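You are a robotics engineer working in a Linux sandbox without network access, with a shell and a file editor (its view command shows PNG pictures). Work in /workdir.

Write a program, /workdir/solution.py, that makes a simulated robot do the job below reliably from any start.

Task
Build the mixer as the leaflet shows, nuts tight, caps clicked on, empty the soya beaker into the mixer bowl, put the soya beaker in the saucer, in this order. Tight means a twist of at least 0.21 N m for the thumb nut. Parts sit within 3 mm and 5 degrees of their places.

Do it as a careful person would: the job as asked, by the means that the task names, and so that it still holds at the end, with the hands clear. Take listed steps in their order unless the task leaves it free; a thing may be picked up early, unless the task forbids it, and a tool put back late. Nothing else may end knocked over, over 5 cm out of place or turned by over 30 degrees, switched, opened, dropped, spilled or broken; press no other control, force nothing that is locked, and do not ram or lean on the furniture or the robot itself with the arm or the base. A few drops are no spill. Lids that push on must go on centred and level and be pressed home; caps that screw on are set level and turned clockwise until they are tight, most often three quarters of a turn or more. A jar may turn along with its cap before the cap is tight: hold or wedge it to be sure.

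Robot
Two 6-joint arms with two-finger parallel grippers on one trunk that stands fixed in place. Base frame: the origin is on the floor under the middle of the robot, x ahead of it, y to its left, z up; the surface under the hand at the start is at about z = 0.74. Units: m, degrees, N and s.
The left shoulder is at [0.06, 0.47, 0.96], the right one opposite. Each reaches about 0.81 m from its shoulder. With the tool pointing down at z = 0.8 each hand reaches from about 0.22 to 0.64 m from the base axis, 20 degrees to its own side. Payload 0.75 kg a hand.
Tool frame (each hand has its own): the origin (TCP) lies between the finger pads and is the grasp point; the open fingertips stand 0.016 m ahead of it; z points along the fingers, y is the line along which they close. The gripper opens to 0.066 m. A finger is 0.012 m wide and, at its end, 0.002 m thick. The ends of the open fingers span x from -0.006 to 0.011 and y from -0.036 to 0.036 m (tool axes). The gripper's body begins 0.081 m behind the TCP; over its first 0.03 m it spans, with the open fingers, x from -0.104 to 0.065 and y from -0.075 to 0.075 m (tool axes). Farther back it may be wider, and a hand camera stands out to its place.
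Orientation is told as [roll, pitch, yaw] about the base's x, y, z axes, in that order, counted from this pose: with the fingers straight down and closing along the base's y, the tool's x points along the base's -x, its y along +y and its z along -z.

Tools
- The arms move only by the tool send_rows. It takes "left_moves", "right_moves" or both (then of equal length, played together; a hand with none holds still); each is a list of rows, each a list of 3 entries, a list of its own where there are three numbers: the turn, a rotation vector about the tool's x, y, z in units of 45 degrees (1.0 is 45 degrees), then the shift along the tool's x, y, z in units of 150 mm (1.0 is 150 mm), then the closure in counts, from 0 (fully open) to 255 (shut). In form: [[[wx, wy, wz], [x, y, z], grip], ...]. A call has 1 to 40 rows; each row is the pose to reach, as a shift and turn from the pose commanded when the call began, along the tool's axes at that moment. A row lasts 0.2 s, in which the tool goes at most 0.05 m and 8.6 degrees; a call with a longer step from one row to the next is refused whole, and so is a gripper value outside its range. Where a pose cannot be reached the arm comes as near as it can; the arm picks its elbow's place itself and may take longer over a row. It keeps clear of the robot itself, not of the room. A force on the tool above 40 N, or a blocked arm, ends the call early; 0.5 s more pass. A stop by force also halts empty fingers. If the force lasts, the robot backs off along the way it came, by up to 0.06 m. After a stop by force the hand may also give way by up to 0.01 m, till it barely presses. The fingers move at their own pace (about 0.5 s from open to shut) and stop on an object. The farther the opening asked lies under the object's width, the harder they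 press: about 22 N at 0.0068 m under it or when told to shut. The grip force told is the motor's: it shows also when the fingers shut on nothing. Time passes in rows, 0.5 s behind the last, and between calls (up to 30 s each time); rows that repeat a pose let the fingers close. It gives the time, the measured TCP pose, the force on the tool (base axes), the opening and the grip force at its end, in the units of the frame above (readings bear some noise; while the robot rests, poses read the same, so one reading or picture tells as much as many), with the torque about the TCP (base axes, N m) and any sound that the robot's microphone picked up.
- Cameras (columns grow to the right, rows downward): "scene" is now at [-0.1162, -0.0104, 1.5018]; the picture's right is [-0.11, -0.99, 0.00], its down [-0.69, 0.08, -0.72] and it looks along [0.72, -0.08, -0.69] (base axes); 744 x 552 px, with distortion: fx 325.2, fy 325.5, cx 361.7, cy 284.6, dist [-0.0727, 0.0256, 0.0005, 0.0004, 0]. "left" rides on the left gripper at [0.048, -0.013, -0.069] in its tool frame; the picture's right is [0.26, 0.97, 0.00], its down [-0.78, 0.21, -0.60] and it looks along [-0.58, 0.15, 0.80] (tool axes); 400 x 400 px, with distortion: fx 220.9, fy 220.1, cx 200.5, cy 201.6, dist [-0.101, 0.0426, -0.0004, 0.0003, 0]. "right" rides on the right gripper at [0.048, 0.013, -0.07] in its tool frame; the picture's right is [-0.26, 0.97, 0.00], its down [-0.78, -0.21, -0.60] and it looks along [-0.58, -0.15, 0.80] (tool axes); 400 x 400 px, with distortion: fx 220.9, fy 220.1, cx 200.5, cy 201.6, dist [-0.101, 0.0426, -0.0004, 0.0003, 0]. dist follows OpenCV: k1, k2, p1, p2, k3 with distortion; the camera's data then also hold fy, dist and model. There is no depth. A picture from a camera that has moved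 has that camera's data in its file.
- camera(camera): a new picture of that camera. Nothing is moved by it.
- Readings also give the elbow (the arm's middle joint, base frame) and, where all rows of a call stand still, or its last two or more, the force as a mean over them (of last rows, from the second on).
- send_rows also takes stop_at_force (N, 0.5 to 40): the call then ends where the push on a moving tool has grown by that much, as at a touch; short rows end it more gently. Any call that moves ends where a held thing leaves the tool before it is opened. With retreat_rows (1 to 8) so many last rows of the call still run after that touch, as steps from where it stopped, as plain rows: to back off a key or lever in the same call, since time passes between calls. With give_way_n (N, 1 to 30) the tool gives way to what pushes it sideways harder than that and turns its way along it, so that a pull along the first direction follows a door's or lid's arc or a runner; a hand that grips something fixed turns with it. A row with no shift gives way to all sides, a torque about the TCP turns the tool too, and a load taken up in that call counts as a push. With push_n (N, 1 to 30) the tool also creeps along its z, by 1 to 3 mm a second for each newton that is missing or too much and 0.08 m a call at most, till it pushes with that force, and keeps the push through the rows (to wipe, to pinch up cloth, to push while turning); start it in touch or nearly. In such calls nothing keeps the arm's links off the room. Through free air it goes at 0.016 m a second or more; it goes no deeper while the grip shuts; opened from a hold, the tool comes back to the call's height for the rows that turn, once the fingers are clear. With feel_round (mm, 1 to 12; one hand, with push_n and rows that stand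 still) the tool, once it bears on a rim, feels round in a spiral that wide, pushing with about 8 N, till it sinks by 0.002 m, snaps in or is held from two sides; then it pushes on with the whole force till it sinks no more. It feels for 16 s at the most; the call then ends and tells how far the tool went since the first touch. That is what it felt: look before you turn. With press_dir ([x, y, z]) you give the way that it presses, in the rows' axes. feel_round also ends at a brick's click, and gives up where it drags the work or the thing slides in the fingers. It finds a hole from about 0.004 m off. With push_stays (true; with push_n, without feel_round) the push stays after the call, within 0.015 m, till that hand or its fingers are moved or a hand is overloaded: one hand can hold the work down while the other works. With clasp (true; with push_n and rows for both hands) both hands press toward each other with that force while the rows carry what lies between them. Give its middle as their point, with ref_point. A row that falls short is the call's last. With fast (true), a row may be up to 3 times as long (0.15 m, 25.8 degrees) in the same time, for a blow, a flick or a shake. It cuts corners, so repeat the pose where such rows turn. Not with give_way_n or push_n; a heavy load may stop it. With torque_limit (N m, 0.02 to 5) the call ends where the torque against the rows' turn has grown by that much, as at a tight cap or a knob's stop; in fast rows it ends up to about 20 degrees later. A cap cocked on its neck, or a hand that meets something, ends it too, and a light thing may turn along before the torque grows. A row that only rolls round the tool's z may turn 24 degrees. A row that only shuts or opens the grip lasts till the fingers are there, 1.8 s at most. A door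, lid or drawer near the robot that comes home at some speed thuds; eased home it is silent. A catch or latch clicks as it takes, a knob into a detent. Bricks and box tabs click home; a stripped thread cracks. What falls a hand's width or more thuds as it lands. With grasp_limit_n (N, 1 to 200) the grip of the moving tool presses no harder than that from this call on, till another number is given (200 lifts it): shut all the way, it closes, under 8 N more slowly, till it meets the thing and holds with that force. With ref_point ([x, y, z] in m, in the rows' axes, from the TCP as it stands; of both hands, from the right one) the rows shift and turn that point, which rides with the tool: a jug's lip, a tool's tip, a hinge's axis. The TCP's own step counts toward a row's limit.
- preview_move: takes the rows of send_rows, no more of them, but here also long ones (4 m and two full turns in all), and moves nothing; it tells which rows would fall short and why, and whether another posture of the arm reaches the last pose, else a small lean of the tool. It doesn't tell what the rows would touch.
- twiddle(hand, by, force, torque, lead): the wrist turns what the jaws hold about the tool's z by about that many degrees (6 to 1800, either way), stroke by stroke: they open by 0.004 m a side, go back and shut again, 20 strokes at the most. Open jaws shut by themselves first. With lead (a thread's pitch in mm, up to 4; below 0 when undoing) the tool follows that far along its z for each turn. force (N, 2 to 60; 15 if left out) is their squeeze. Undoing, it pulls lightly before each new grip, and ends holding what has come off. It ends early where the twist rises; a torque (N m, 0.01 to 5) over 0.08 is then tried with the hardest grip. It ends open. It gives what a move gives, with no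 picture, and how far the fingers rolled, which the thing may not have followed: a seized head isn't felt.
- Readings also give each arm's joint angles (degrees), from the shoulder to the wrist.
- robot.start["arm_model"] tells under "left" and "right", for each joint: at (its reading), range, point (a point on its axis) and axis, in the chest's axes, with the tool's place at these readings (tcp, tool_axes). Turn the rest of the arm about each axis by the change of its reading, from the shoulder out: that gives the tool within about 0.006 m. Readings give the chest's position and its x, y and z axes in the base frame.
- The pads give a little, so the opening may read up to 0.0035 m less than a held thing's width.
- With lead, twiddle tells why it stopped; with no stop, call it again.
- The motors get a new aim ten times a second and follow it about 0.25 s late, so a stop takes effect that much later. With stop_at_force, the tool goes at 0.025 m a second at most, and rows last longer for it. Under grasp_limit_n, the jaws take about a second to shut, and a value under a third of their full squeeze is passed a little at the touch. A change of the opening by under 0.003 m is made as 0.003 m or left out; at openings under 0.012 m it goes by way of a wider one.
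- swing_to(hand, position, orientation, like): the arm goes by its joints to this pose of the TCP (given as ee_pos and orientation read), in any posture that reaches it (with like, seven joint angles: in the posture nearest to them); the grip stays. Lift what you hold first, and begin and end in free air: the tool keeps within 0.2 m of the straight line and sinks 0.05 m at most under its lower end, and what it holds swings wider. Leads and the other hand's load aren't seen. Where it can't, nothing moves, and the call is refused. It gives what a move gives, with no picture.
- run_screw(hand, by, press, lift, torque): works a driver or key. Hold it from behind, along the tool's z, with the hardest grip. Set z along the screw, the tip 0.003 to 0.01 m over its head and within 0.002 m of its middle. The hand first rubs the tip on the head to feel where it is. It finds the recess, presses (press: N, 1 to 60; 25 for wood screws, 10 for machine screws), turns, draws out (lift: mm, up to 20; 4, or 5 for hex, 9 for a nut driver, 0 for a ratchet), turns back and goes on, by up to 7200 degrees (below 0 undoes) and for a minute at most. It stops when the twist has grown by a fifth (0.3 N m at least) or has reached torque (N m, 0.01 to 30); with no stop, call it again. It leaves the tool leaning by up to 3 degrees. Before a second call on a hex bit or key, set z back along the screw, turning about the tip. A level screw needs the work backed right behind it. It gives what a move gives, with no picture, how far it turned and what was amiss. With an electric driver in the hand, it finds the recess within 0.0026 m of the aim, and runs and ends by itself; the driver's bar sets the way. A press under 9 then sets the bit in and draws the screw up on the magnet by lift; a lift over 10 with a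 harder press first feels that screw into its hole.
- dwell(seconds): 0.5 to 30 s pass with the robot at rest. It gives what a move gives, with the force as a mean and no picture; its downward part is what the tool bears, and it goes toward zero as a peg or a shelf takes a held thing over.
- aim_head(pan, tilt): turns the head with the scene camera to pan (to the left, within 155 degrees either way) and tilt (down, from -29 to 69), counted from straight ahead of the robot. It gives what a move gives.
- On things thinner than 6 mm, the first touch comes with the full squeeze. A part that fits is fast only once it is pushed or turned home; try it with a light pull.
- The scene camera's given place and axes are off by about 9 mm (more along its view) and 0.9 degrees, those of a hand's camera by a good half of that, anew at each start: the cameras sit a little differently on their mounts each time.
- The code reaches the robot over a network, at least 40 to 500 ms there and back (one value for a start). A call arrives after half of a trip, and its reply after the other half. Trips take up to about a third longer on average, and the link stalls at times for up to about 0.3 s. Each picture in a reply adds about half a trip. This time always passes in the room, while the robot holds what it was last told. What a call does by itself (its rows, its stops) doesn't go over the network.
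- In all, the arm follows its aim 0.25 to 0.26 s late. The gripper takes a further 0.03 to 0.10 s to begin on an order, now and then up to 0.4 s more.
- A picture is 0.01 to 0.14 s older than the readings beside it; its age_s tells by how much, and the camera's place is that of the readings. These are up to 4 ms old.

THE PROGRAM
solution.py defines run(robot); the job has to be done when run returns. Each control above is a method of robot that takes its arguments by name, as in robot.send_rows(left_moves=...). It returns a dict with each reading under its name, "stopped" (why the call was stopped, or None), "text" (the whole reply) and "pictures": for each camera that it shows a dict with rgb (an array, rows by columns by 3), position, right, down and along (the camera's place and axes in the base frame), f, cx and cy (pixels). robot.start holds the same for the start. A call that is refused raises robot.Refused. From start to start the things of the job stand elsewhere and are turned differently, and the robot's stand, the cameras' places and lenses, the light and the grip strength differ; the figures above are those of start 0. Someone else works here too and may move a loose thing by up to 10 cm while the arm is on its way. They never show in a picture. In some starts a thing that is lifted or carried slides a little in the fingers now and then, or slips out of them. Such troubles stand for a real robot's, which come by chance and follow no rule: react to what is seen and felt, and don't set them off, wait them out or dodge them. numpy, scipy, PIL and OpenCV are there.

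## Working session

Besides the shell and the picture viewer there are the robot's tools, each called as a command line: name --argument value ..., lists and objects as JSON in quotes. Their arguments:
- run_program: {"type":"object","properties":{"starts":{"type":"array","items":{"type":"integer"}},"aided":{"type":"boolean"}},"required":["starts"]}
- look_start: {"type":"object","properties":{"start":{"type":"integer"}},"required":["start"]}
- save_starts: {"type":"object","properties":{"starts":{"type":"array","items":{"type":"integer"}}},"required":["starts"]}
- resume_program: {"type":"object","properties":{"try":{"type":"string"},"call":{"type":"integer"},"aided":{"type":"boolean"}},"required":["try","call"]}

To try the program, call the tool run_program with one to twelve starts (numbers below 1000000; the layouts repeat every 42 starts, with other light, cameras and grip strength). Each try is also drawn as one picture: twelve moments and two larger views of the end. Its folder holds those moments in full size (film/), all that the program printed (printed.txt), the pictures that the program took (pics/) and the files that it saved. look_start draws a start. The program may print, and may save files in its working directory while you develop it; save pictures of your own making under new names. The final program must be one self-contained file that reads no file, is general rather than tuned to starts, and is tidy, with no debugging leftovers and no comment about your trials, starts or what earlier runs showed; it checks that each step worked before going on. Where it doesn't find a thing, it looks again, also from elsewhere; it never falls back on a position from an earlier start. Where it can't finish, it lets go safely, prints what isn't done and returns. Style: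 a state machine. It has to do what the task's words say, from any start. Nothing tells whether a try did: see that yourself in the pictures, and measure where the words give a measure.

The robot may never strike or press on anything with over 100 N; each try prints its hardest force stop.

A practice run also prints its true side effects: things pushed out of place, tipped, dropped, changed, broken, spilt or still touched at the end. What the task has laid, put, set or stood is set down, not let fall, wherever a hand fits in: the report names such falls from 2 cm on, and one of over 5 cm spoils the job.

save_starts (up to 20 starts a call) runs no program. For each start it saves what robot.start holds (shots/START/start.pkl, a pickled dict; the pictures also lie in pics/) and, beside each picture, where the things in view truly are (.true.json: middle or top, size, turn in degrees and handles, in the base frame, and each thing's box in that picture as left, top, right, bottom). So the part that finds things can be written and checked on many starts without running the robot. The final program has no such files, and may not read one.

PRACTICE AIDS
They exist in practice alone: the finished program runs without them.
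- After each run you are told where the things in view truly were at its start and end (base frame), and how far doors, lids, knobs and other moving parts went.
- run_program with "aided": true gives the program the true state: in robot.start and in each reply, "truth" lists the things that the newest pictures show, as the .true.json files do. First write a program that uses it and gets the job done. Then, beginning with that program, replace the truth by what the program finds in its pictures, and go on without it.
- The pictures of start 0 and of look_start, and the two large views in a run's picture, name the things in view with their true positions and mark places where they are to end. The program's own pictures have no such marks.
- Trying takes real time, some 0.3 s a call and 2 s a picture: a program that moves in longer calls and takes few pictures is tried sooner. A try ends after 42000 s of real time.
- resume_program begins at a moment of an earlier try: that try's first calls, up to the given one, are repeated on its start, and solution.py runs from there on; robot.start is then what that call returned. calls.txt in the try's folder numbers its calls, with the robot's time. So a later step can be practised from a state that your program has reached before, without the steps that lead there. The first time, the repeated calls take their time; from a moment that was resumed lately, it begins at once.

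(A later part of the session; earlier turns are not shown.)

View /workdir/v/a.png

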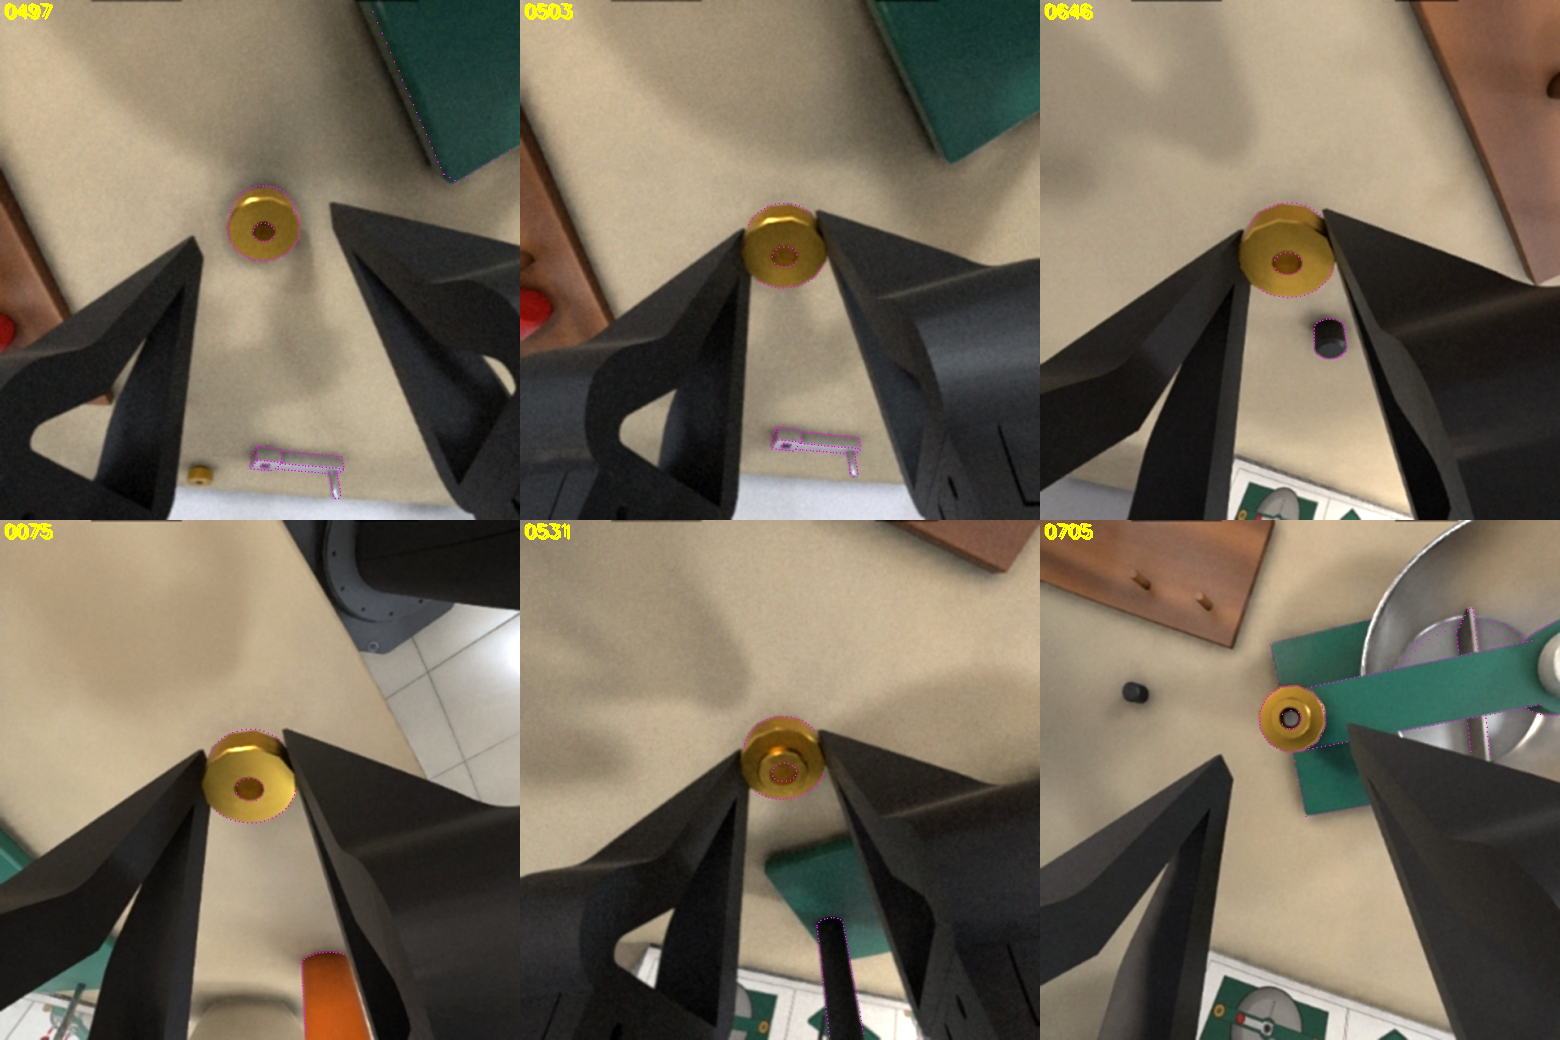

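```bash
cd /workdir && cat src/z_job.py
```

```text
# ---------------------------------------------------------------------------
# The job, as a state machine
# ---------------------------------------------------------------------------

# The leaflet's steps: the part, its parent, and in mm its x and z on that and its Seat's three heights.
LEAFLET = [
    ("bowl", "stand", 0, 14, 6, 6, 1.5),
    ("paddle", "bowl", 0, 4, 16, 16, 1.5),
    ("sleeve", "stand", POST_X, 14, 123, 123, 1.5),
    ("sleeve", "stand", -POST_X, 14, 123, 123, 1.5),
    ("bridge", "stand", 0, 109, 28, 44, 1.5),
    ("bush", "bridge", 0, 0, 42, 42, 1.5),
    ("nut", "stand", POST_X, 119, 18, 18, 9),
    ("nut", "stand", -POST_X, 119, 18, 18, 9),
    ("crank", "paddle", 0, 111, 22, 22, 1.5),
    ("crank cap", "crank", CRANK_PIN_X, 12, 22, 22, 9),
    ("shaft cap", "paddle", 0, 122, 11, 11, 7),
]
SURVEY = {"left": [(0.34, 0.28), (0.58, 0.28), (0.52, 0.04), (0.34, 0.06)],
          "right": [(0.34, -0.52), (0.6, -0.5), (0.62, -0.27), (0.58, -0.05), (0.34, -0.04), (0.36, -0.27)]}
MOST_SETBACKS = 14
MOST_SEARCHES = 4


class Step:
    """One part to fit, and how far that has got."""

    def __init__(self, world, name, parent, x, z, *heights):
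        self.name, self.thing, self.seated, self.done, self.presses = name, None, False, False, 0
        self.seat = Seat(world[parent], pose(p=(x * MM, 0, z * MM)), *np.array(heights) * MM)

    @property
    def miss(self):
        return (self.thing.local - self.seat.local)[:3, 3]

    def undo(self):
        self.thing, self.seated, self.done = None, False, False


class Job:
    """Each state is a method that returns the next one."""

    def __init__(self, robot):
        self.robot, self.world = robot, World()
        self.hands = self.left, self.right = [Hand(robot, self.world, side) for side in ("left", "right")]
        self.left.other, self.right.other = self.right, self.left
        self.stand, self.beaker, self.saucer = (self.world[name] for name in ("stand", "beaker", "saucer"))
        self.steps = [Step(self.world, *entry) for entry in LEAFLET]
        self.building_place, self.plan = None, None
        self.gathered = self.stand_placed = self.room_made = self.emptied = self.beaker_placed = self.inspected = False
        self.setbacks, self.surveys, self.searches, self.stagings = Counter(), 0, Counter(), Counter()

    def run(self):
        state = self.wake
        while state:
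            try:
                state = state()
            except (Setback, self.robot.Refused) as setback:
                print("Setback:", setback)
                self.setbacks[self.left_to_do()[:1]] += 1
                state = self.recover if self.setbacks[self.left_to_do()[:1]] < MOST_SETBACKS else self.give_up

    # What is known

    @property
    def step(self):
        return next((step for step in self.steps if not step.done), None)

    @property
    def lost(self):
        return [thing for thing in self.world.things if thing.loose and (not thing.known or thing.missed > 1)
                and self.searches[thing] < MOST_SEARCHES]

    def left_to_do(self):
        return tuple(["fit the " + step.name for step in self.steps if not step.done] +
                     ["empty the beaker"] * (not self.emptied) + ["put the beaker in the saucer"] * (not self.beaker_placed))

    def nearest_hand(self, point):
        return self.left if point[1] > 0.04 else self.right

    def destination(self, thing):
        """Where a thing is to go once the stand is at the building place."""
        step = next((step for step in self.steps if step.name == thing.name and not step.thing), None)
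        if thing is self.stand:
            return self.building_place
        if thing is self.beaker:
            return raised(self.saucer.pose, SAUCER_FLOOR)
        return self.destination(step.seat.parent) @ step.seat.local if step else thing.pose

    def targets(self, step):
        """The poses that will do for a step's part. The crank is to lie along the bridge."""
        seated = step.seat.parent.pose @ step.seat.local
        if step.name != "crank":
            return KINDS[step.name].alike(seated)
        return [T for T in KINDS["paddle"].alike(seated) if abs(T[:3, 0] @ self.stand.pose[:3, 0]) > 0.7]

    # States

    def wake(self):
        for hand in self.hands:
            hand.wake()
        return self.survey

    def choose(self):
        step = self.step
        if self.lost:
            return self.seek
        if not all(thing.known for thing in self.world.things if thing.name not in ("board", "leaflet")
                   if thing.name in (step and step.name, "stand") or not step):
            return self.give_up
        if not self.gathered:
            return self.gather
        if not self.stand_placed:
            return self.walk_stand
        if not self.room_made:
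            return self.make_room
        if step:
            return self.fetch if not step.seated else self.tighten_nut if step.name == "nut" else self.press_cap
        if not self.emptied:
            return self.empty_beaker
        return self.place_beaker if not self.beaker_placed else self.inspect if not self.inspected else self.finish

    def survey(self):
        """Looks over the whole table, from other places each time, and finds what isn't known."""
        views, shift = [], rot_z(2.4 * self.surveys)[:, 0] * 0.05 * bool(self.surveys)
        self.surveys += 1
        for hand in sorted(self.hands, key=lambda hand: hand.parked):
            for xy in SURVEY[hand.side]:
                with contextlib.suppress(NoViewpoint):
                    views.append(hand.peer(np.r_[xy, TABLE_Z] + shift, 0.36, unit(6 * shift - UP), high=True))
        for thing in self.lost:
            if thing.name == "bowl" and self.surveys == 1:
                measure_table(self.world, views)
            self.searches[thing] = 0 if find(thing, views, most=4 + 4 * self.surveys) else self.searches[thing] + 1
        return self.choose

    def seek(self):
        """Looks for a lost thing round about where it was; after that, everywhere."""
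        thing = self.lost[0]
        if self.searches[thing]:
            return self.survey
        self.searches[thing], thing.known, views = 1, False, []
        point = np.r_[thing.middle[:2], TABLE_Z]
        for offset in ((0, 0, 0), (-0.05, 0.06, 0), (-0.05, -0.06, 0)):
            with contextlib.suppress(NoViewpoint):
                views.append(self.nearest_hand(point).peer(point + offset, 0.32, high=True))
        if views and find(thing, views, 0.65):
            self.searches[thing] = 0
        return self.choose

    def gather(self):
        """Drags in the parts that lie where neither hand can take them."""
        self.world.blocked = []
        for thing in self.world.standing():
            if thing.kind.pinches and remoteness(self.hands, thing.middle) > 0.02:
                self.examine(thing)
                if not plan_carry(self.hands, thing, thing.pose, [thing.pose], LIFT, rough=True):
                    if self.drag_in(thing):
                        return self.choose
                    self.world.blocked += [thing] * (thing.middle[0] > 0.5 and self.stagings[self.stand] < 8)
        self.gathered = True
        return self.choose

    def walk_stand(self):
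        """Clears the stand's way and swings it on by one pull, till it stands well for the work."""
        self.building_place = self.stand.pose
        self.world.reserved = [(MIXER, self.building_place)]
        self.stagings[self.stand] += 1
        tried = set()
        for _, swings, in_the_way in plan_walks(self.hands, self.stand):
            if not swings or self.stagings[self.stand] > 30:
                self.stand_placed, self.world.blocked = not self.world.blocked, []
                self.gathered = not self.stand_placed
                return self.choose
            attempt = *swings[0][:3], *in_the_way
            pulling = attempt not in tried and plan_pull(self.hands, self.stand, swings[0], *in_the_way)
            tried.add(attempt)
            if pulling:
                break
        else:
            raise Setback("the stand can't be drawn nearer")
        self.building_place = pose_at(swings[-1].places[-1])
        self.world.reserved = [(MIXER, self.building_place)]
        cramped = [] if in_the_way or self.world.blocked else [thing for thing in self.cramped() if not self.stagings[thing]]
        self.world.reserved += [(self.stand.shape, pose_at(place)) for swing in swings for place in swing.places[::2]]
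        if in_the_way:
            self.stage_any(in_the_way)
        elif not self.stage_some(cramped):
            hand, grasp = pulling
            self.gathered = not self.world.blocked
            pull(hand, self.stand, swings[0], grasp)
            hand.look(self.stand)
            hand.peer(self.stand.middle, 0.3, wanted=[self.stand])
        return self.choose

    def make_room(self):
        """Moves away the parts that the finished mixer would put out of reach."""
        self.room_made = not self.stage_some([thing for thing in self.cramped() if self.stagings[thing] < 5])
        return self.choose

    def fetch(self):
        """Picks up the next part, or first moves it to where that is easier."""
        step, plans = self.step, []
        things = [step.thing] if step.thing else [thing for thing in self.world.all(step.name) if thing.loose]
        thing = min(things, key=lambda thing: (self.stagings[thing], norm(thing.middle - self.right.shoulder)))
        self.examine(thing)
        targets, rise = self.targets(step), step.seat.rise + 0.02
        plan = plan_carry(self.hands, thing, thing.pose, targets, rise)
        if thing.loose and (not plan or plan.cost > 6 and self.stagings[thing] < 2):
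            staging = plan_staging(self.hands, thing, self.right, targets, rise)
            if staging and (not plan or staging.cost + 2.5 < plan.cost):
                self.stage(thing, staging)
                return self.choose
        if not plan:
            if not self.drag_in(thing):
                self.clear_round(thing)
            return self.choose
        self.plan, step.thing = plan, None
        (pick_up if thing.loose else take_hold)(thing, plan)
        return self.fit

    def fit(self):
        """Brings the held part down to its seat and lets it go there."""
        step, hand = self.step, self.plan.hand
        fitting = Fitting(hand, step.seat, self.plan)
        self.left.clicked = self.right.clicked = False
        if not fitting.engaged:
            fitting.approach()
            if not fitting.find_way_in(step.seat.entry):
                raise Setback("the %s does not find its way in" % step.name)
        fitting.work_down()
        if step.name == "crank":
            fitting.turn_along(self.stand)
        step.thing = hand.held
        fitting.let_go()
        return self.check_seat

    def check_seat(self):
        """Makes sure by eye that the part sits where it belongs."""
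        step = self.step
        if not self.shows(step.thing):
            step.thing.attach(self.world.estimator)
            step.thing.known = False
            step.undo()
            raise Setback("the %s does not show in its place" % step.name)
        if step.miss[2] > step.seat.proud + 1.5 * MM or norm(step.miss[:2]) > 4 * MM:
            raise Setback("the %s is not home" % step.name)
        step.seated, step.done = True, step.seat.proud < 3 * MM
        return self.choose

    def tighten_nut(self):
        step = self.step
        step.seated = step.done = tighten(self.right, step.thing, step.seat)
        if not step.done:
            raise Setback("the nut did not get tight")
        return self.choose

    def press_cap(self):
        step = self.step
        press(self.right, step.thing)
        step.presses += 1
        step.done = any(hand.clicked for hand in self.hands) or step.presses > 2 and step.miss[2] < MM
        if not step.done:
            step.seated = step.presses % 3 > 0
            raise Setback("the %s did not click" % step.name)
        return self.choose

    def empty_beaker(self):
        """Pours with whichever hand can; hands the beaker over to the right one by way of the table if need be."""
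        beaker, self.beaker_placed = self.beaker, False
        starts = {hand: pouring_starts(hand, beaker, self.stand) for hand in self.hands}
        plans = [plan_carry([hand], beaker, beaker.pose, start[0], 0.0, start[1]) for hand, start in starts.items() if start]
        plan = min(filter(None, plans), key=first, default=None)
        if not plan:
            start = starts[self.right]
            self.stage(beaker, start and plan_staging(self.hands, beaker, self.right, start[0], 0.0, start[1]))
            return self.choose
        origin = beaker.pose
        pick_up(beaker, plan)
        pour(plan.hand, self.stand)
        self.emptied = True
        if plan.hand is self.right:
            set_down(plan.hand, origin, (origin @ plan.grasp.held)[:3, :3])
        return self.place_beaker

    def place_beaker(self):
        """Stands the beaker in the saucer, and looks into it."""
        beaker, hand = self.beaker, self.left
        targets = beaker.kind.alike(raised(self.saucer.pose, SAUCER_FLOOR))
        if not beaker.held:
            plan = plan_carry([hand], beaker, beaker.pose, targets, LIFT)
            if not plan:
                self.stage(beaker, plan_staging(self.hands, beaker, hand, targets, LIFT))
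                return self.choose
            pick_up(beaker, plan)
        set_down(hand, *easiest_target(hand, targets, self.saucer), self.saucer)
        view = hand.peer(apply(beaker.pose, UP * 0.085), 0.17, wanted=[beaker, self.saucer])
        if beaker.missed or norm((beaker.pose - self.saucer.pose)[:2, 3]) > 0.015:
            raise Setback("the beaker does not stand in the saucer")
        self.beaker_placed, self.emptied = True, not shows_beans(view, beaker)
        if not self.emptied:
            raise Setback("there are still beans in the beaker")
        return self.choose

    def inspect(self):
        """A last look at the whole mixer."""
        self.inspected = True
        for step in self.steps:
            if step.name != "bush" and not self.shows(step.thing) or norm(step.miss) > 3 * MM:
                print("In doubt: the %s may not sit as it should" % step.name)
        return self.choose

    def recover(self):
        """Gets the hands free and empty again."""
        for hand in self.hands:
            if not hand.parked:
                hand.relax()
                if hand.held:
                    self.unload(hand)
                else:
                    hand.set_grip(max(hand.gap, 0.02), 2)
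                    hand.withdraw()
        return self.choose

    def give_up(self):
        for hand in self.hands:
            with contextlib.suppress(Setback, self.robot.Refused):
                if hand.held:
                    self.unload(hand)
        return self.finish()

    def finish(self):
        for hand in self.hands:
            with contextlib.suppress(Setback, self.robot.Refused):
                hand.park()
        print("Not done: " + ", ".join(self.left_to_do()) if self.left_to_do() else "The job is done.")

    # Actions that several states share

    def examine(self, thing):
        """Looks from close by at a thing that may have toppled, from above and toward one of its ends."""
        if thing.kind.topples and thing.loose and not thing.examined and (thing.name != "sleeve" or thing.pose[2, 2] < 0.9):
            hand = self.nearest_hand(thing.middle)
            outward = unit((thing.middle - hand.shoulder) * [1, 1, 0])
            axis = thing.pose[:3, 2] * np.sign(thing.pose[:3, 2] @ outward) if abs(thing.pose[2, 2]) < 0.5 else outward
            thing.known = False
            views = [hand.peer(thing.middle, 0.135 + thing.shape.radius, sight) for sight in (-UP, unit(axis - UP))]
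            if not make_out(thing, views):
                raise Setback("the %s is not where it was seen" % thing.name)

    def shows(self, thing):
        """Looks at a part on the mixer from up to three sides. True as soon as it shows."""
        hand = self.nearest_hand(thing.middle)
        outward = unit((thing.middle - hand.shoulder) * [1, 1, 0])
        for turn in (0, 50, -50):
            with contextlib.suppress(NoViewpoint):
                hand.peer(thing.middle, 0.14 + thing.shape.radius, unit(rot_z(turn * DEG) @ outward - 0.8 * UP))
                if hand.look(thing.parent, thing) or hand.seen[thing]:
                    return True
        return False

    def cramped(self):
        """The parts that could not be taken once the mixer stands at the building place."""
        for thing in self.world.standing():
            near = plate_distances(place_of(self.building_place), thing.middle[None, :2])[0] < 0.16 + thing.shape.radius
            if near and thing.kind.pinches and thing.name not in ("bowl", "paddle"):
                self.examine(thing)
                plan = plan_carry(self.hands, thing, thing.pose, [thing.pose], LIFT, rough=True, foresee=True)
                if not plan or plan.opening - plan.grasp.pinch.width < 7 * MM:
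                    yield thing

    def stage_some(self, things):
        """Like stage_any, but tells whether it worked."""
        with contextlib.suppress(NoWay):
            return bool(things) and not self.stage_any(things)

    def stage(self, thing, plan):
        self.stagings[thing] += 1
        if not plan or self.stagings[thing] > 8:
            raise NoWay("there is no handier place for the %s" % thing.name)
        pick_up(thing, plan)
        set_down(plan.hand, plan.target, (plan.target @ plan.grasp.held)[:3, :3])

    def stage_any(self, things):
        """Moves the first of the things that can be taken to a handier place."""
        for thing in things:
            self.examine(thing)
            finisher = self.left if thing.name in ("bowl", "beaker") else self.right
            plan = plan_staging(self.hands, thing, finisher, thing.kind.alike(self.destination(thing)), LIFT)
            if plan:
                self.stage(thing, plan)
            if plan or self.drag_in(thing):
                return
            thing.stuck += 1
        raise NoWay("the %s can't be moved" % things[0].name)

    def drag_in(self, thing):
        """Drags a remote thing to where it is easier to take, if that can be done."""
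        plan = thing.loose and not thing.kind.vessel and self.stagings[thing] < 8 and plan_drag(self.hands, thing)
        if plan:
            self.stagings[thing] += 1
            drag(thing, plan)
        return bool(plan)

    def clear_round(self, thing):
        """Moves a neighbour away from a thing that the fingers can't get at."""
        back = inv(thing.pose)
        gaps = {other: thing.shape.distance(apply(back @ other.pose, other.shape.cloud), 0.15)
                for other in self.world.standing(thing) if other.loose and other.kind.pinches}
        near = sorted((other for other in gaps if gaps[other] < 0.15), key=lambda other: gaps[other] + 0.03 * self.stagings[other])
        if not near:
            raise NoWay("the %s can't be taken" % thing.name)
        self.world.reserved.append((thing.shape, thing.pose))
        self.stage_any(near)

    def unload(self, hand):
        """Lifts what a hand holds clear of the mixer and sets it on the table."""
        thing = hand.held
        over_mixer = plate_distances(place_of(self.stand.pose), thing.middle[None, :2])[0] == 0
        hand.lift(max(TABLE_Z + 0.16 - thing.pose[2, 3], 0.01) if over_mixer else 0.02)
        hand.check()
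        hand.look(thing)
        put_aside(hand)


def run(robot):
    Job(robot).run()
```

```bash
cd /workdir && cat src/k_seat.py src/e_estimator.py
```

```text
# ---------------------------------------------------------------------------
# Fitting a held part onto a pin or into a hole, tightening nuts, pressing caps home
# ---------------------------------------------------------------------------

# Where a part belongs: its pose on a parent, the height over that pose at which it first has to
# find its way in, the height from which it comes down, and how high it may stay when let go.
Seat = namedtuple("Seat", "parent local entry rise proud")

SEARCH = [np.zeros(3)] * 2 + [rot_z(a * DEG)[:, 0] * r * MM for r, turns in
                              ((1.4, (0, 180, 60, 240, 120, 300)), (0, (0,)), (2.5, range(30, 1100, 135)),
                               (3.4, range(0, 1080, 108)))
                              for a in turns]
PITCH = 1.25 * MM
LEAST_TWIST = 0.21 + 0.08  # what makes a nut tight, and what the wrist's friction adds to the reading


class Fitting:
    """Brings the part in a hand down to its seat."""

    def __init__(self, hand, seat, plan):
        self.hand, self.seat, self.thing = hand, seat, hand.held
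        self.local = inv(seat.parent.pose) @ plan.target
        self.tool_axes = (plan.target @ plan.grasp.held)[:3, :3]
        self.offset, self.rattles = np.zeros(3), 0

    @property
    def foot(self):
        return self.thing.local[:3, 3]

    @property
    def height(self):
        return (self.thing.pose - self.seat.parent.pose @ self.local)[2, 3]

    @property
    def engaged(self):
        """Whether the part is already on its pin or in its hole."""
        off = (self.thing.pose - self.seat.parent.pose @ self.local)[:3, 3]
        return norm(off[:2]) < 4 * MM and off[2] < self.seat.entry - 3 * MM

    def goal(self, height):
        """The tool's pose that holds the part upright at a height over its seat."""
        seated = self.seat.parent.pose @ self.local
        R = seated[:3, :3] if self.thing.kind.period else self.tool_axes @ self.thing.local[:3, :3]
        return pose(rot_between(R[:, 2], UP) @ R, seated[:3, 3] + self.offset + UP * height) @ inv(self.thing.local)

    def look(self):
        return self.hand.look(self.seat.parent, self.thing, others=4)

    def approach(self):
        """Comes in by way of a place from which the camera sees past the part to its seat."""
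        hand, seat = self.hand, self.seat
        above = self.goal(seat.rise + 0.02)
        aside = nudged(above, np.r_[unit(above[:3, 0] * [1, 1, 0]) * -0.025, 0, 0, 0])
        if hand.solve(aside) is not None and hand.clearance(hand.world.obstacles(), aside) > 8 * MM and hand.route(aside):
            hand.travel(aside)
            self.look()
        hand.travel(self.goal(seat.rise + 0.02))
        self.look()
        hand.move(self.goal(seat.rise + 0.006))
        hand.check()
        self.look()
        if seat.rise > seat.entry + MM:
            hand.settle(self.goal(seat.rise + HOVER), self.foot, across=1.2 * MM, tries=3)
            hand.move(self.goal(seat.entry + HOVER), 0.008, contact=True)
            hand.check()
            self.look()

    def find_way_in(self, entry, depth=7 * MM):
        """Pecks at the entry, on and then around where it is seen, until the part sinks in."""
        hand, middle, rims = self.hand, self.offset, [entry]
        for count, offset in enumerate(SEARCH):
            self.offset = middle + offset
            hand.settle(self.goal(entry), self.foot, across=0.7 * MM, along=2 * MM, tries=4, hover=HOVER)
            hand.dip(self.foot, self.height - entry + depth)
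            hand.check()
            if entry - 0.6 * depth < self.height < np.median(rims) - 1.2 * MM:
                hand.dip(self.foot, 1.5 * depth)
                hand.check()
            self.pecked(entry)
            if self.height < max(entry - 0.6 * depth, 1.5 * MM):
                self.offset = middle + 0.8 * offset
                return True
            rims.append(self.height)
            hand.dip(self.foot, -HOVER)
            if count % 2 == 0:
                self.look()
        return False

    def pecked(self, entry):
        pass

    def sink(self):
        """Goes on down till the part is home or something stops it."""
        hand, proud = self.hand, self.seat.proud
        while self.height > proud + 6 * MM:
            aim = max(self.height - 20 * MM, proud)
            hand.move(self.goal(aim), 0.008, contact=True)
            hand.check()
            if self.height > aim + 4 * MM:
                break
        for push in (5 * MM, 10 * MM):
            hand.dip(self.foot, np.clip(self.height - proud + 2 * MM, 0, 5 * MM) + push)
            hand.check()
            if self.height < proud:
                break
        hand.relax()

    def rattle(self, reach, turn, bearing=6 * MM):
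        """Bears lightly on the part and sways it to and fro through the middle of its play."""
        hand, path = self.hand, []
        goal = self.goal(self.height - bearing)
        foot = apply(goal, self.foot)
        for k in range(25):
            sway = rot_z(k * 10 * DEG + self.rattles)[:, 0] * reach * np.sin(k * np.pi / 3)
            R = rot_z(turn * np.sin(k * np.pi / 4))
            path.append(hand.readings_for(pose(R, foot - R @ foot + sway) @ goal))
        self.rattles += 1
        hand.follow(path, contact=True)
        hand.check()

    def work_down(self):
        """Works the part down past every ledge on its way. True if it gets home."""
        for _ in range(6):
            self.sink()
            if self.height < self.seat.proud + 0.5 * MM:
                return True
            self.rattle(6 * MM, 2.5 * DEG * bool(self.thing.kind.period))
        return False

    def turn_along(self, stand):
        """Turns the part, and the shaft with it, till it lies along the stand."""
        self.look()
        turn = wrap(heading(stand.pose[:, 0]) - heading(self.thing.pose[:, 0]), np.pi)
        if abs(turn) > 1.5 * DEG:
            self.seat.parent.local = self.seat.parent.local @ pose(rot_z(turn))
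            self.seat.parent.loosen(variances(0, [0, 0, 3]))
            self.hand.move(self.hand.pose @ self.thing.local @ pose(rot_z(turn)) @ inv(self.thing.local), contact=True)

    def let_go(self):
        """Leaves the part on its parent, draws back and looks at it."""
        hand, thing, seat = self.hand, self.thing, self.seat
        height = max(self.height, 0)
        hand.let_go()
        R = self.local[:3, :3] if thing.kind.period else np.eye(3)
        thing.reset(seat.parent, pose(R, seat.local[:3, 3] + UP * height / 2),
                    variances([0.6, 0.6, 1 + height / MM], [0.4, 0.4, 2]))
        hand.withdraw()
        return hand.look(seat.parent, thing)


def tighten(hand, nut, seat):
    """Runs a nut down its thread stroke by stroke and then pulls it tight. True if it bears the twist."""
    stand, axis_point = seat.parent, np.array([0, 0, 12 * MM])
    height = np.clip((nut.local - seat.local)[2, 3], 0, 7 * MM)

    def over_nut(above, roll):
        T = raised(pose(TOOL_DOWN, apply(stand.pose, seat.local[:3, 3])), height + 19 * MM + above)
        for _ in range(2):
            T = T @ pose(rot_z(roll - hand.readings_for(T)[5]))
        return T

    def roll(by, step, **options):
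        start, count = hand.command.copy(), int(abs(by) / step) + 1
        sinking = np.eye(6)[1] * -PITCH / (2 * np.pi) / hand.levers(axis_point)[2, 1] * bool(options)
        return hand.send([start + (np.eye(6)[5] + sinking) * by * (k + 1) / count for k in range(count)], **options)

    hand.set_grip(0.042)
    hand.travel(over_nut(0.03, -150 * DEG))
    twist, wanted = 0.0, 0.38
    for stroke in range(14):
        hand.look(stand, nut, others=1)
        if stroke == 0:
            hand.settle(over_nut(0.03, -150 * DEG), axis_point, across=1.5 * MM, along=5 * MM, tries=2)
            hand.move(over_nut(0, -150 * DEG), 0.01)
        hand.settle(over_nut(0, -150 * DEG), axis_point, across=1.2 * MM, along=1.2 * MM, tries=3)
        hand.check()
        hand.set_grip(0, 2)
        if not 0.022 < hand.gap < 0.03:
            hand.set_grip(0.042, 2)
            raise Setback("the fingers did not close on the nut")
        if height > 6 * MM:
            hand.dip(axis_point, 4 * MM)
        start = hand.q[5]
        roll(295 * DEG, 12 * DEG, torque_limit=0.15)
        height = max(0.0, height - (hand.q[5] - start) / (2 * np.pi) * PITCH)
        if hand.stopped:
            wanted, end = max(wanted - 0.025, LEAST_TWIST), min(hand.q[5] + 45 * DEG, hand.HIGHEST[5])
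            while hand.command[5] < end and twist < 0.38:
                hand.ramp(hand.command + np.eye(6)[5] * 2.2 * DEG, 1, 1)
                twist = max(twist, -hand.twist)
        hand.relax()
        hand.set_grip(0.042, 2)
        nut.local = raised(nut.local, height - (nut.local - seat.local)[2, 3])
        nut.loosen(variances([0, 0, 1.0], 0))
        if twist > wanted:
            hand.withdraw()
            hand.look(stand, nut)
            return (nut.local - seat.local)[2, 3] < 2 * MM
        roll(-150 * DEG - hand.q[5], 22 * DEG)
        hand.check()
        hand.look(nut, others=0)
        height = np.clip((nut.local - seat.local)[2, 3], 0, 7 * MM)
    hand.withdraw()
    return False


def press(hand, cap):
    """Presses on a cap with the fingertips, harder and harder till it clicks."""
    obstacles, options = hand.world.obstacles(cap), []

    def on_top(R, above):
        return pose(R, apply(cap.pose, UP * cap.shape.corners[:, 2].max()) + UP * above - R @ TIP)

    for yaw, lean in itertools.product(range(0, 360, 20), (0, -8, 8, -15, 15)):
        T = on_top(rot_z(yaw * DEG) @ rot_y(lean * DEG) @ TOOL_DOWN, 0)
        if hand.clearance(obstacles, raised(T, -8 * MM), 5 * MM) > 3 * MM:
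            options.append((hand.strain(T) + hand.strain(raised(T, 0.03)) + hand.view_cost(T) + (lean / 10) ** 2, T))
    R = min(options, key=first, default=(0, hand.home))[1][:3, :3]
    hand.set_grip(0.03)
    hand.travel(on_top(R, 0.028))
    hand.move(on_top(R, 0.01))
    if not hand.look(cap.parent, cap) and not hand.look(cap):
        raise Setback("the %s does not show on its pin" % cap.name)
    hand.set_grip(5 * MM, 2)
    hand.settle(on_top(R, 0), TIP, across=0.8 * MM, hover=HOVER)
    hand.dip(TIP, 2 * HOVER)
    touch = apply(hand.pose, TIP)
    for force in range(4, 35, 3):
        hand.bear(hand.q, -UP * force, TIP)
        if hand.clicked and force > 8 or hand.stopped or norm((apply(hand.pose, TIP) - touch)[:2]) > 6 * MM:
            break
    hand.relax(4)
    hand.lift(0.02)
    hand.set_grip(0.03)
    cap.loosen(variances([0, 0, 4], 0))
    hand.look(cap.parent, cap)
# ---------------------------------------------------------------------------
# One Kalman filter over the arms' errors, the cameras' mounts and the things' poses
# ---------------------------------------------------------------------------

def variances(shift_mm, turn_deg):
    return np.diag(np.r_[np.broadcast_to(shift_mm, 3) * MM, np.broadcast_to(turn_deg, 3) * DEG] ** 2)


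class Estimator:
    """Also stands for the base frame, the root of all frames."""

    def __init__(self):
        self.P = np.zeros((0, 0))
        self.members = []
        self.pose = np.eye(4)

    def enrol(self, member, covariance):
        index = slice(len(self.P), len(self.P) + len(covariance))
        self.P = np.pad(self.P, (0, len(covariance)))
        self.P[index, index] = covariance
        self.members.append(member)
        return index

    def locate(self):
        return np.eye(4), np.zeros((6, len(self.P)))

    def spread(self, A):
        return A @ self.P @ A.T

    def correct(self, A, information, pull):
        PA = self.P @ A.T
        gain = PA @ np.linalg.inv(np.eye(len(A)) + information @ A @ PA)
        self.P -= gain @ information @ PA.T
        self.P = (self.P + self.P.T) / 2
        step = gain @ pull
        for member in self.members:
            member.shift(step[member.index])

    def replace(self, index, A):
        """Redefines the states at index as A times the present states."""
        F = np.eye(len(self.P))
        F[index] = A
        self.P = F @ self.P @ F.T


class Frame:
    """An estimated pose that rides on a parent: the base, a hand or another thing."""

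    def __init__(self, estimator, parent, local, covariance):
        self.estimator, self.parent, self.local = estimator, parent, local
        self.index = estimator.enrol(self, covariance)

    def shift(self, step):
        self.local = nudged(self.local, step)

    def locate(self):
        """The pose in the base frame, and its twist for each state of the filter."""
        outer, J = self.parent.locate()
        T = outer @ self.local
        J[:, self.index] += twist_map(outer[:3, :3], T[:3, 3])
        return T, J

    @property
    def pose(self):
        return self.parent.pose @ self.local

    def attach(self, parent):
        self.local, A = relative(self, parent)
        self.estimator.replace(self.index, A)
        self.parent = parent

    def loosen(self, covariance):
        self.estimator.P[self.index, self.index] += covariance

    def reset(self, parent, local, covariance):
        self.parent, self.local = parent, local
        self.estimator.replace(self.index, 0)
        self.loosen(covariance)


def relative(frame, viewer):
    """The pose of frame in viewer's frame, and its nudge for each state of the filter."""
    (T, J), (outer, Jo) = frame.locate(), viewer.locate()
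    return inv(outer) @ T, np.linalg.solve(twist_map(outer[:3, :3], T[:3, 3]), J - Jo)
```

```bash
cd /workdir && cat src/g_sight.py src/h_world.py
```

```text
# ---------------------------------------------------------------------------
# Cameras, and what their pictures tell the filter
# ---------------------------------------------------------------------------

def in_work_area(points):
    x, y = points[..., 0], points[..., 1]
    return (x > 0.2) & (x < 0.86) & (y > -0.74) & (y < 0.5)


class View(Picture):
    """A picture from a hand's camera, with the arm's readings at that moment."""

    def __init__(self, camera, data):
        super().__init__(data)
        self.camera = camera
        camera.parent.note(self.given_pose @ inv(camera.given_mount))
        self.q, self.gap = camera.parent.q, camera.parent.gap
        self.grid = np.mgrid[0:self.height:2, 0:self.width:2][::-1].reshape(2, -1).T
        self.far = self.rays(self.grid + 0.5) * 2
        self.silhouettes = {}
        self.cover_fingers()

    @property
    def pose(self):
        return self.camera.parent.tool_at(self.q) @ self.camera.local

    def locate(self):
        arm = self.camera.parent
        now, arm.q = arm.q, self.q
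        located = self.camera.locate()
        arm.q = now
        return located

    def on_plane(self, pixels, height):
        """Where the pixels' rays meet a level plane; far outside the room if they don't."""
        T = self.pose
        rays = self.rays(pixels) @ T[:3, :3].T
        return T[:3, 3] + rays * ((height - T[2, 3]) / np.minimum(rays[:, 2:], -1e-6))

    def pixels_of(self, points):
        """Where points of the base frame fall in the picture, and which of them do."""
        points = apply(inv(self.pose), points)
        pixels = self.project(points)
        return pixels, (points[..., 2] > 0.03) & self.shows(pixels)

    def silhouette(self, shape, T, margin=0.0):
        """The pixels that a shape at T, in the camera's frame, covers."""
        back = inv(T)
        mask = shape.hides(back[:3, 3], apply(back, self.far), margin).reshape(self.height // 2, -1)
        return mask.repeat(2, 0).repeat(2, 1)

    def cover_fingers(self):
        mask = self.silhouette(finger_shape(self.gap), inv(self.camera.local)).astype(np.uint8)
        self.covered, self.cache = cv2.dilate(mask, cv2.getStructuringElement(cv2.MORPH_ELLIPSE, (7, 7))), {}


class Camera(Frame):
    def __init__(self, arm):
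        self.given_mount = inv(arm.read_pose) @ Picture(self.fetch(arm)).given_pose
        axes = np.kron(np.eye(2), self.given_mount[:3, :3])
        super().__init__(arm.estimator, arm, self.given_mount, axes @ variances([3.5, 3.5, 7.0], 0.4) @ axes.T)
        self.table_colours = []

    @staticmethod
    def fetch(arm):
        return arm.robot.camera(camera=arm.side)["pictures"][arm.side]

    def shoot(self):
        view = View(self, self.fetch(self.parent))
        view.balance(self.table_colour(view))
        return view

    def table_colour(self, view):
        """The commonest colour in the work area, checked against earlier pictures."""
        pixels = view.grid[::3]
        pixels = pixels[in_work_area(view.on_plane(pixels, TABLE_Z)) & view.shows(pixels)]
        logs = np.log(view.rgb[pixels[:, 1], pixels[:, 0]] + 2)
        logs = logs[logs.mean(1) > np.log(35)]
        guess = np.median(self.table_colours or logs, axis=0)
        for _ in range(3):
            alike = logs[(np.abs(np.diff(logs - guess, axis=1)).max(1) < 0.09)]
            if len(alike) < 300:
                break
            guess = np.median(alike, axis=0)
        else:
            self.table_colours.append(guess)
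        return np.exp((guess + np.median(self.table_colours or [guess], axis=0)) / 2)

    def calibrate(self):
        """Fixes the camera's mount by where the fingers show."""
        view = self.shoot()
        view.covered[:] = 0
        T, A = relative(self.parent, self)
        fit = Fit(view, finger_shape(view.gap), T, self.estimator.spread(A) + variances(0.3, 0.05))
        if fit.support > 0.7:
            self.estimator.correct(A, fit.information, fit.pull + fit.information @ pose_gap(fit.pose, T))
        return fit.support > 0.7


class Thing(Frame):
    """A thing of the job. It lies about (its parent is the base), is held, or sits in the mixer."""

    def __init__(self, world, name):
        super().__init__(world.estimator, world.estimator, np.eye(4), np.zeros((6, 6)))
        self.world, self.name = world, name
        self.known, self.examined, self.missed, self.stuck, self.failed = False, False, 0, 0, []

    @property
    def kind(self):
        return KINDS[self.name]

    @property
    def shape(self):
        return self.kind.shape

    @property
    def loose(self):
        return self.parent is self.estimator

    @property
    def held(self):
        return isinstance(self.parent, Arm)

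    @property
    def middle(self):
        return apply(self.pose, self.shape.centre)

    def slack(self):
        """How it may have shifted unnoticed, in its parent's axes."""
        if self.loose:
            return variances([1.5, 1.5, 0.1], [0.05, 0.05, 1.0])
        if not self.held:
            return variances([0.5, 0.5, 1.0], [0.3, 0.3, 1.0])
        A = np.eye(6)
        A[:3, 3:] = skew([0, 0, 8 * MM] - self.local[:3, 3])
        slide = np.r_[self.parent.pose[2, :3] * [1, 0, 1], 0, 0, 0] * 1.5 * MM
        return A @ variances([0.5, 0.2, 0.5], [0.6, 1.3, 0.6]) @ A.T + np.outer(slide, slide)


def blockers_for(thing, viewpoint):
    """The other things that may stand in the way of seeing thing, in the camera's frame."""
    back = inv(viewpoint)
    target = apply(back, thing.middle)
    blockers = []
    for other in thing.world.things:
        if other is not thing and other.known:
            T = back @ other.pose
            centre = apply(T, other.shape.centre)
            along = np.clip(centre @ target / (target @ target), 0, 1)
            if norm(centre - along * target) < other.shape.radius + thing.shape.radius:
                blockers.append((other.shape, T, 0.8 * MM))
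    return blockers


def observe(picture, thing, wanted=True):
    """Fits a thing in a picture and tells the filter. Returns True, False, or None if it is out of view."""
    estimator = thing.estimator
    T, A = relative(thing, picture)
    slack = A[:, thing.index] @ thing.slack() @ A[:, thing.index].T
    blockers = blockers_for(thing, picture.pose)
    fit = Fit(picture, thing.shape, T, estimator.spread(A) + slack, blockers)
    if fit.length < 25:
        return None
    for seed in range(1, 5):
        if wanted and fit.support < 0.7:
            wide = Fit(picture, thing.shape, T, estimator.spread(A) + 4 * seed * slack, blockers, seed)
            fit = wide if wide.support > fit.support + 0.08 and wide.length > 0.7 * fit.length else fit
    if fit.support < 0.45 or fit.surprise > 5 + 8 * soft(fit.support, 0.7, 0.9):
        thing.missed += wanted
        return False
    H = fit.information
    pull = fit.pull + H @ pose_gap(fit.pose, T)
    for share in (0.3 if thing.held else 0.002, 1, 4, 12, 40):
        thing.loosen(thing.slack() * share)
        if pull @ np.linalg.pinv(H + H @ estimator.spread(A) @ H, rcond=1e-10) @ pull < 25:
            break
    estimator.correct(A, H, pull)
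    while isinstance(thing, Thing):
        thing.missed, thing = 0, thing.parent
    return True
# ---------------------------------------------------------------------------
# The table and what stands on it
# ---------------------------------------------------------------------------

CELL = 4 * MM
CELLS = np.mgrid[0.14:0.92:CELL, -0.78:0.54:CELL].transpose(1, 2, 0)


def read_map(image, points):
    """The values of a map over CELLS at a table of points."""
    return sample(image.astype(np.float32), ((points[..., :2] - CELLS[0, 0]) / CELL)[..., ::-1])


class Obstacles:
    FAR = 0.03

    def __init__(self, bodies, wall):
        self.wall, self.clouds = wall, []
        for body in bodies:
            self.add(*body)

    def add(self, shape, T):
        self.clouds.append((apply(T, shape.centre), shape.radius, apply(T, shape.cloud)))

    def clearance(self, shape, T):
        """How near a shape at T comes to the table, the wall at its right or any of the things."""
        centre, back, low = apply(T, shape.centre), inv(T), apply(T, shape.corners).min(0)
        least = min(self.FAR, low[2] - TABLE_Z, low[1] - self.wall)
        for middle, radius, cloud in self.clouds:
            if norm(middle - centre) < radius + shape.radius + least:
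                least = shape.distance(apply(back, cloud), least)
        return least


class Relief:
    """A map of how high the obstacles reach, to try many poses of a shape at once."""

    def __init__(self, obstacles):
        heights = np.full(CELLS.shape[:2], TABLE_Z)
        heights[(CELLS[..., 0] < 0.2) | (CELLS[..., 1] < obstacles.wall)] = 1.0
        for _, _, cloud in obstacles.clouds:
            np.maximum.at(heights, self.cells(cloud), cloud[:, 2])
        self.heights = cv2.dilate(heights, cv2.getStructuringElement(cv2.MORPH_ELLIPSE, (5, 5)))

    @staticmethod
    def cells(points):
        return tuple(np.clip(np.round((points[..., k] - CELLS[0, 0, k]) / CELL).astype(int), 0, CELLS.shape[k] - 1)
                     for k in (0, 1))

    def headroom(self, shape, poses):
        rooms = []
        for some in np.array_split(poses, len(poses) // 200 + 1):
            points = shape.cloud[::2] @ some[:, :3, :3].transpose(0, 2, 1) + some[:, None, :3, 3]
            rooms.append((points[..., 2] - self.heights[self.cells(points)]).min(1))
        return np.concatenate(rooms)


class World:
    SUPPORTS = {"board": 8 * MM, "stand": PLATE_TOP * MM}

    def __init__(self):
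        self.estimator = Estimator()
        self.things = [Thing(self, name) for name in KINDS for _ in range(1 + (name in ("sleeve", "nut")))]
        self.table = np.array([[0.17, -0.74], [0.83, 0.47]])
        self.wall = -0.64
        self.pegs, self.reserved, self.blocked = [], [], []

    def all(self, name):
        return [thing for thing in self.things if thing.name == name]

    def __getitem__(self, name):
        return self.all(name)[0]

    def standing(self, *but):
        return [thing for thing in self.things if thing.known and not thing.held and thing not in but]

    def obstacles(self, *but, foresee=False):
        """With foresee, also the room that is kept for the mixer."""
        bodies = [(thing.shape, thing.pose) for thing in self.standing(*but)]
        return Obstacles(bodies + self.pegs + self.reserved * foresee, self.wall)

    def room_map(self, *but):
        """For each cell of the table, how far it is to the nearest thing or edge."""
        free = self.on_table(CELLS).astype(np.uint8)
        for _, _, cloud in self.obstacles(*but, foresee=True).clouds:
            outline = cv2.convexHull(np.round((cloud[:, 1::-1] - CELLS[0, 0, ::-1]) / CELL).astype(np.int32))
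            cv2.fillConvexPoly(free, outline, 0)
        return cv2.distanceTransform(free, cv2.DIST_L2, 5) * CELL

    def on_table(self, points, margin=0.0):
        return ((points[..., :2] > self.table[0] + margin) & (points[..., :2] < self.table[1] - margin)).all(-1)

    def floor_at(self, xy):
        """The height on which a thing would rest there."""
        for name, height in self.SUPPORTS.items():
            base = self[name]
            inside = np.abs(apply(inv(base.pose), np.r_[xy[:2], TABLE_Z])[:2]) < base.shape.corners.max(0)[:2]
            if base.known and inside.all():
                return TABLE_Z + height
        return TABLE_Z


def resting_pose(shape, R, xy, floor):
    """The pose in which a shape, turned by R, rests on the floor with its middle over xy."""
    return pose(R, np.r_[xy - (R @ shape.centre)[:2], floor - min(0, (shape.corners @ R[2]).min())])
```

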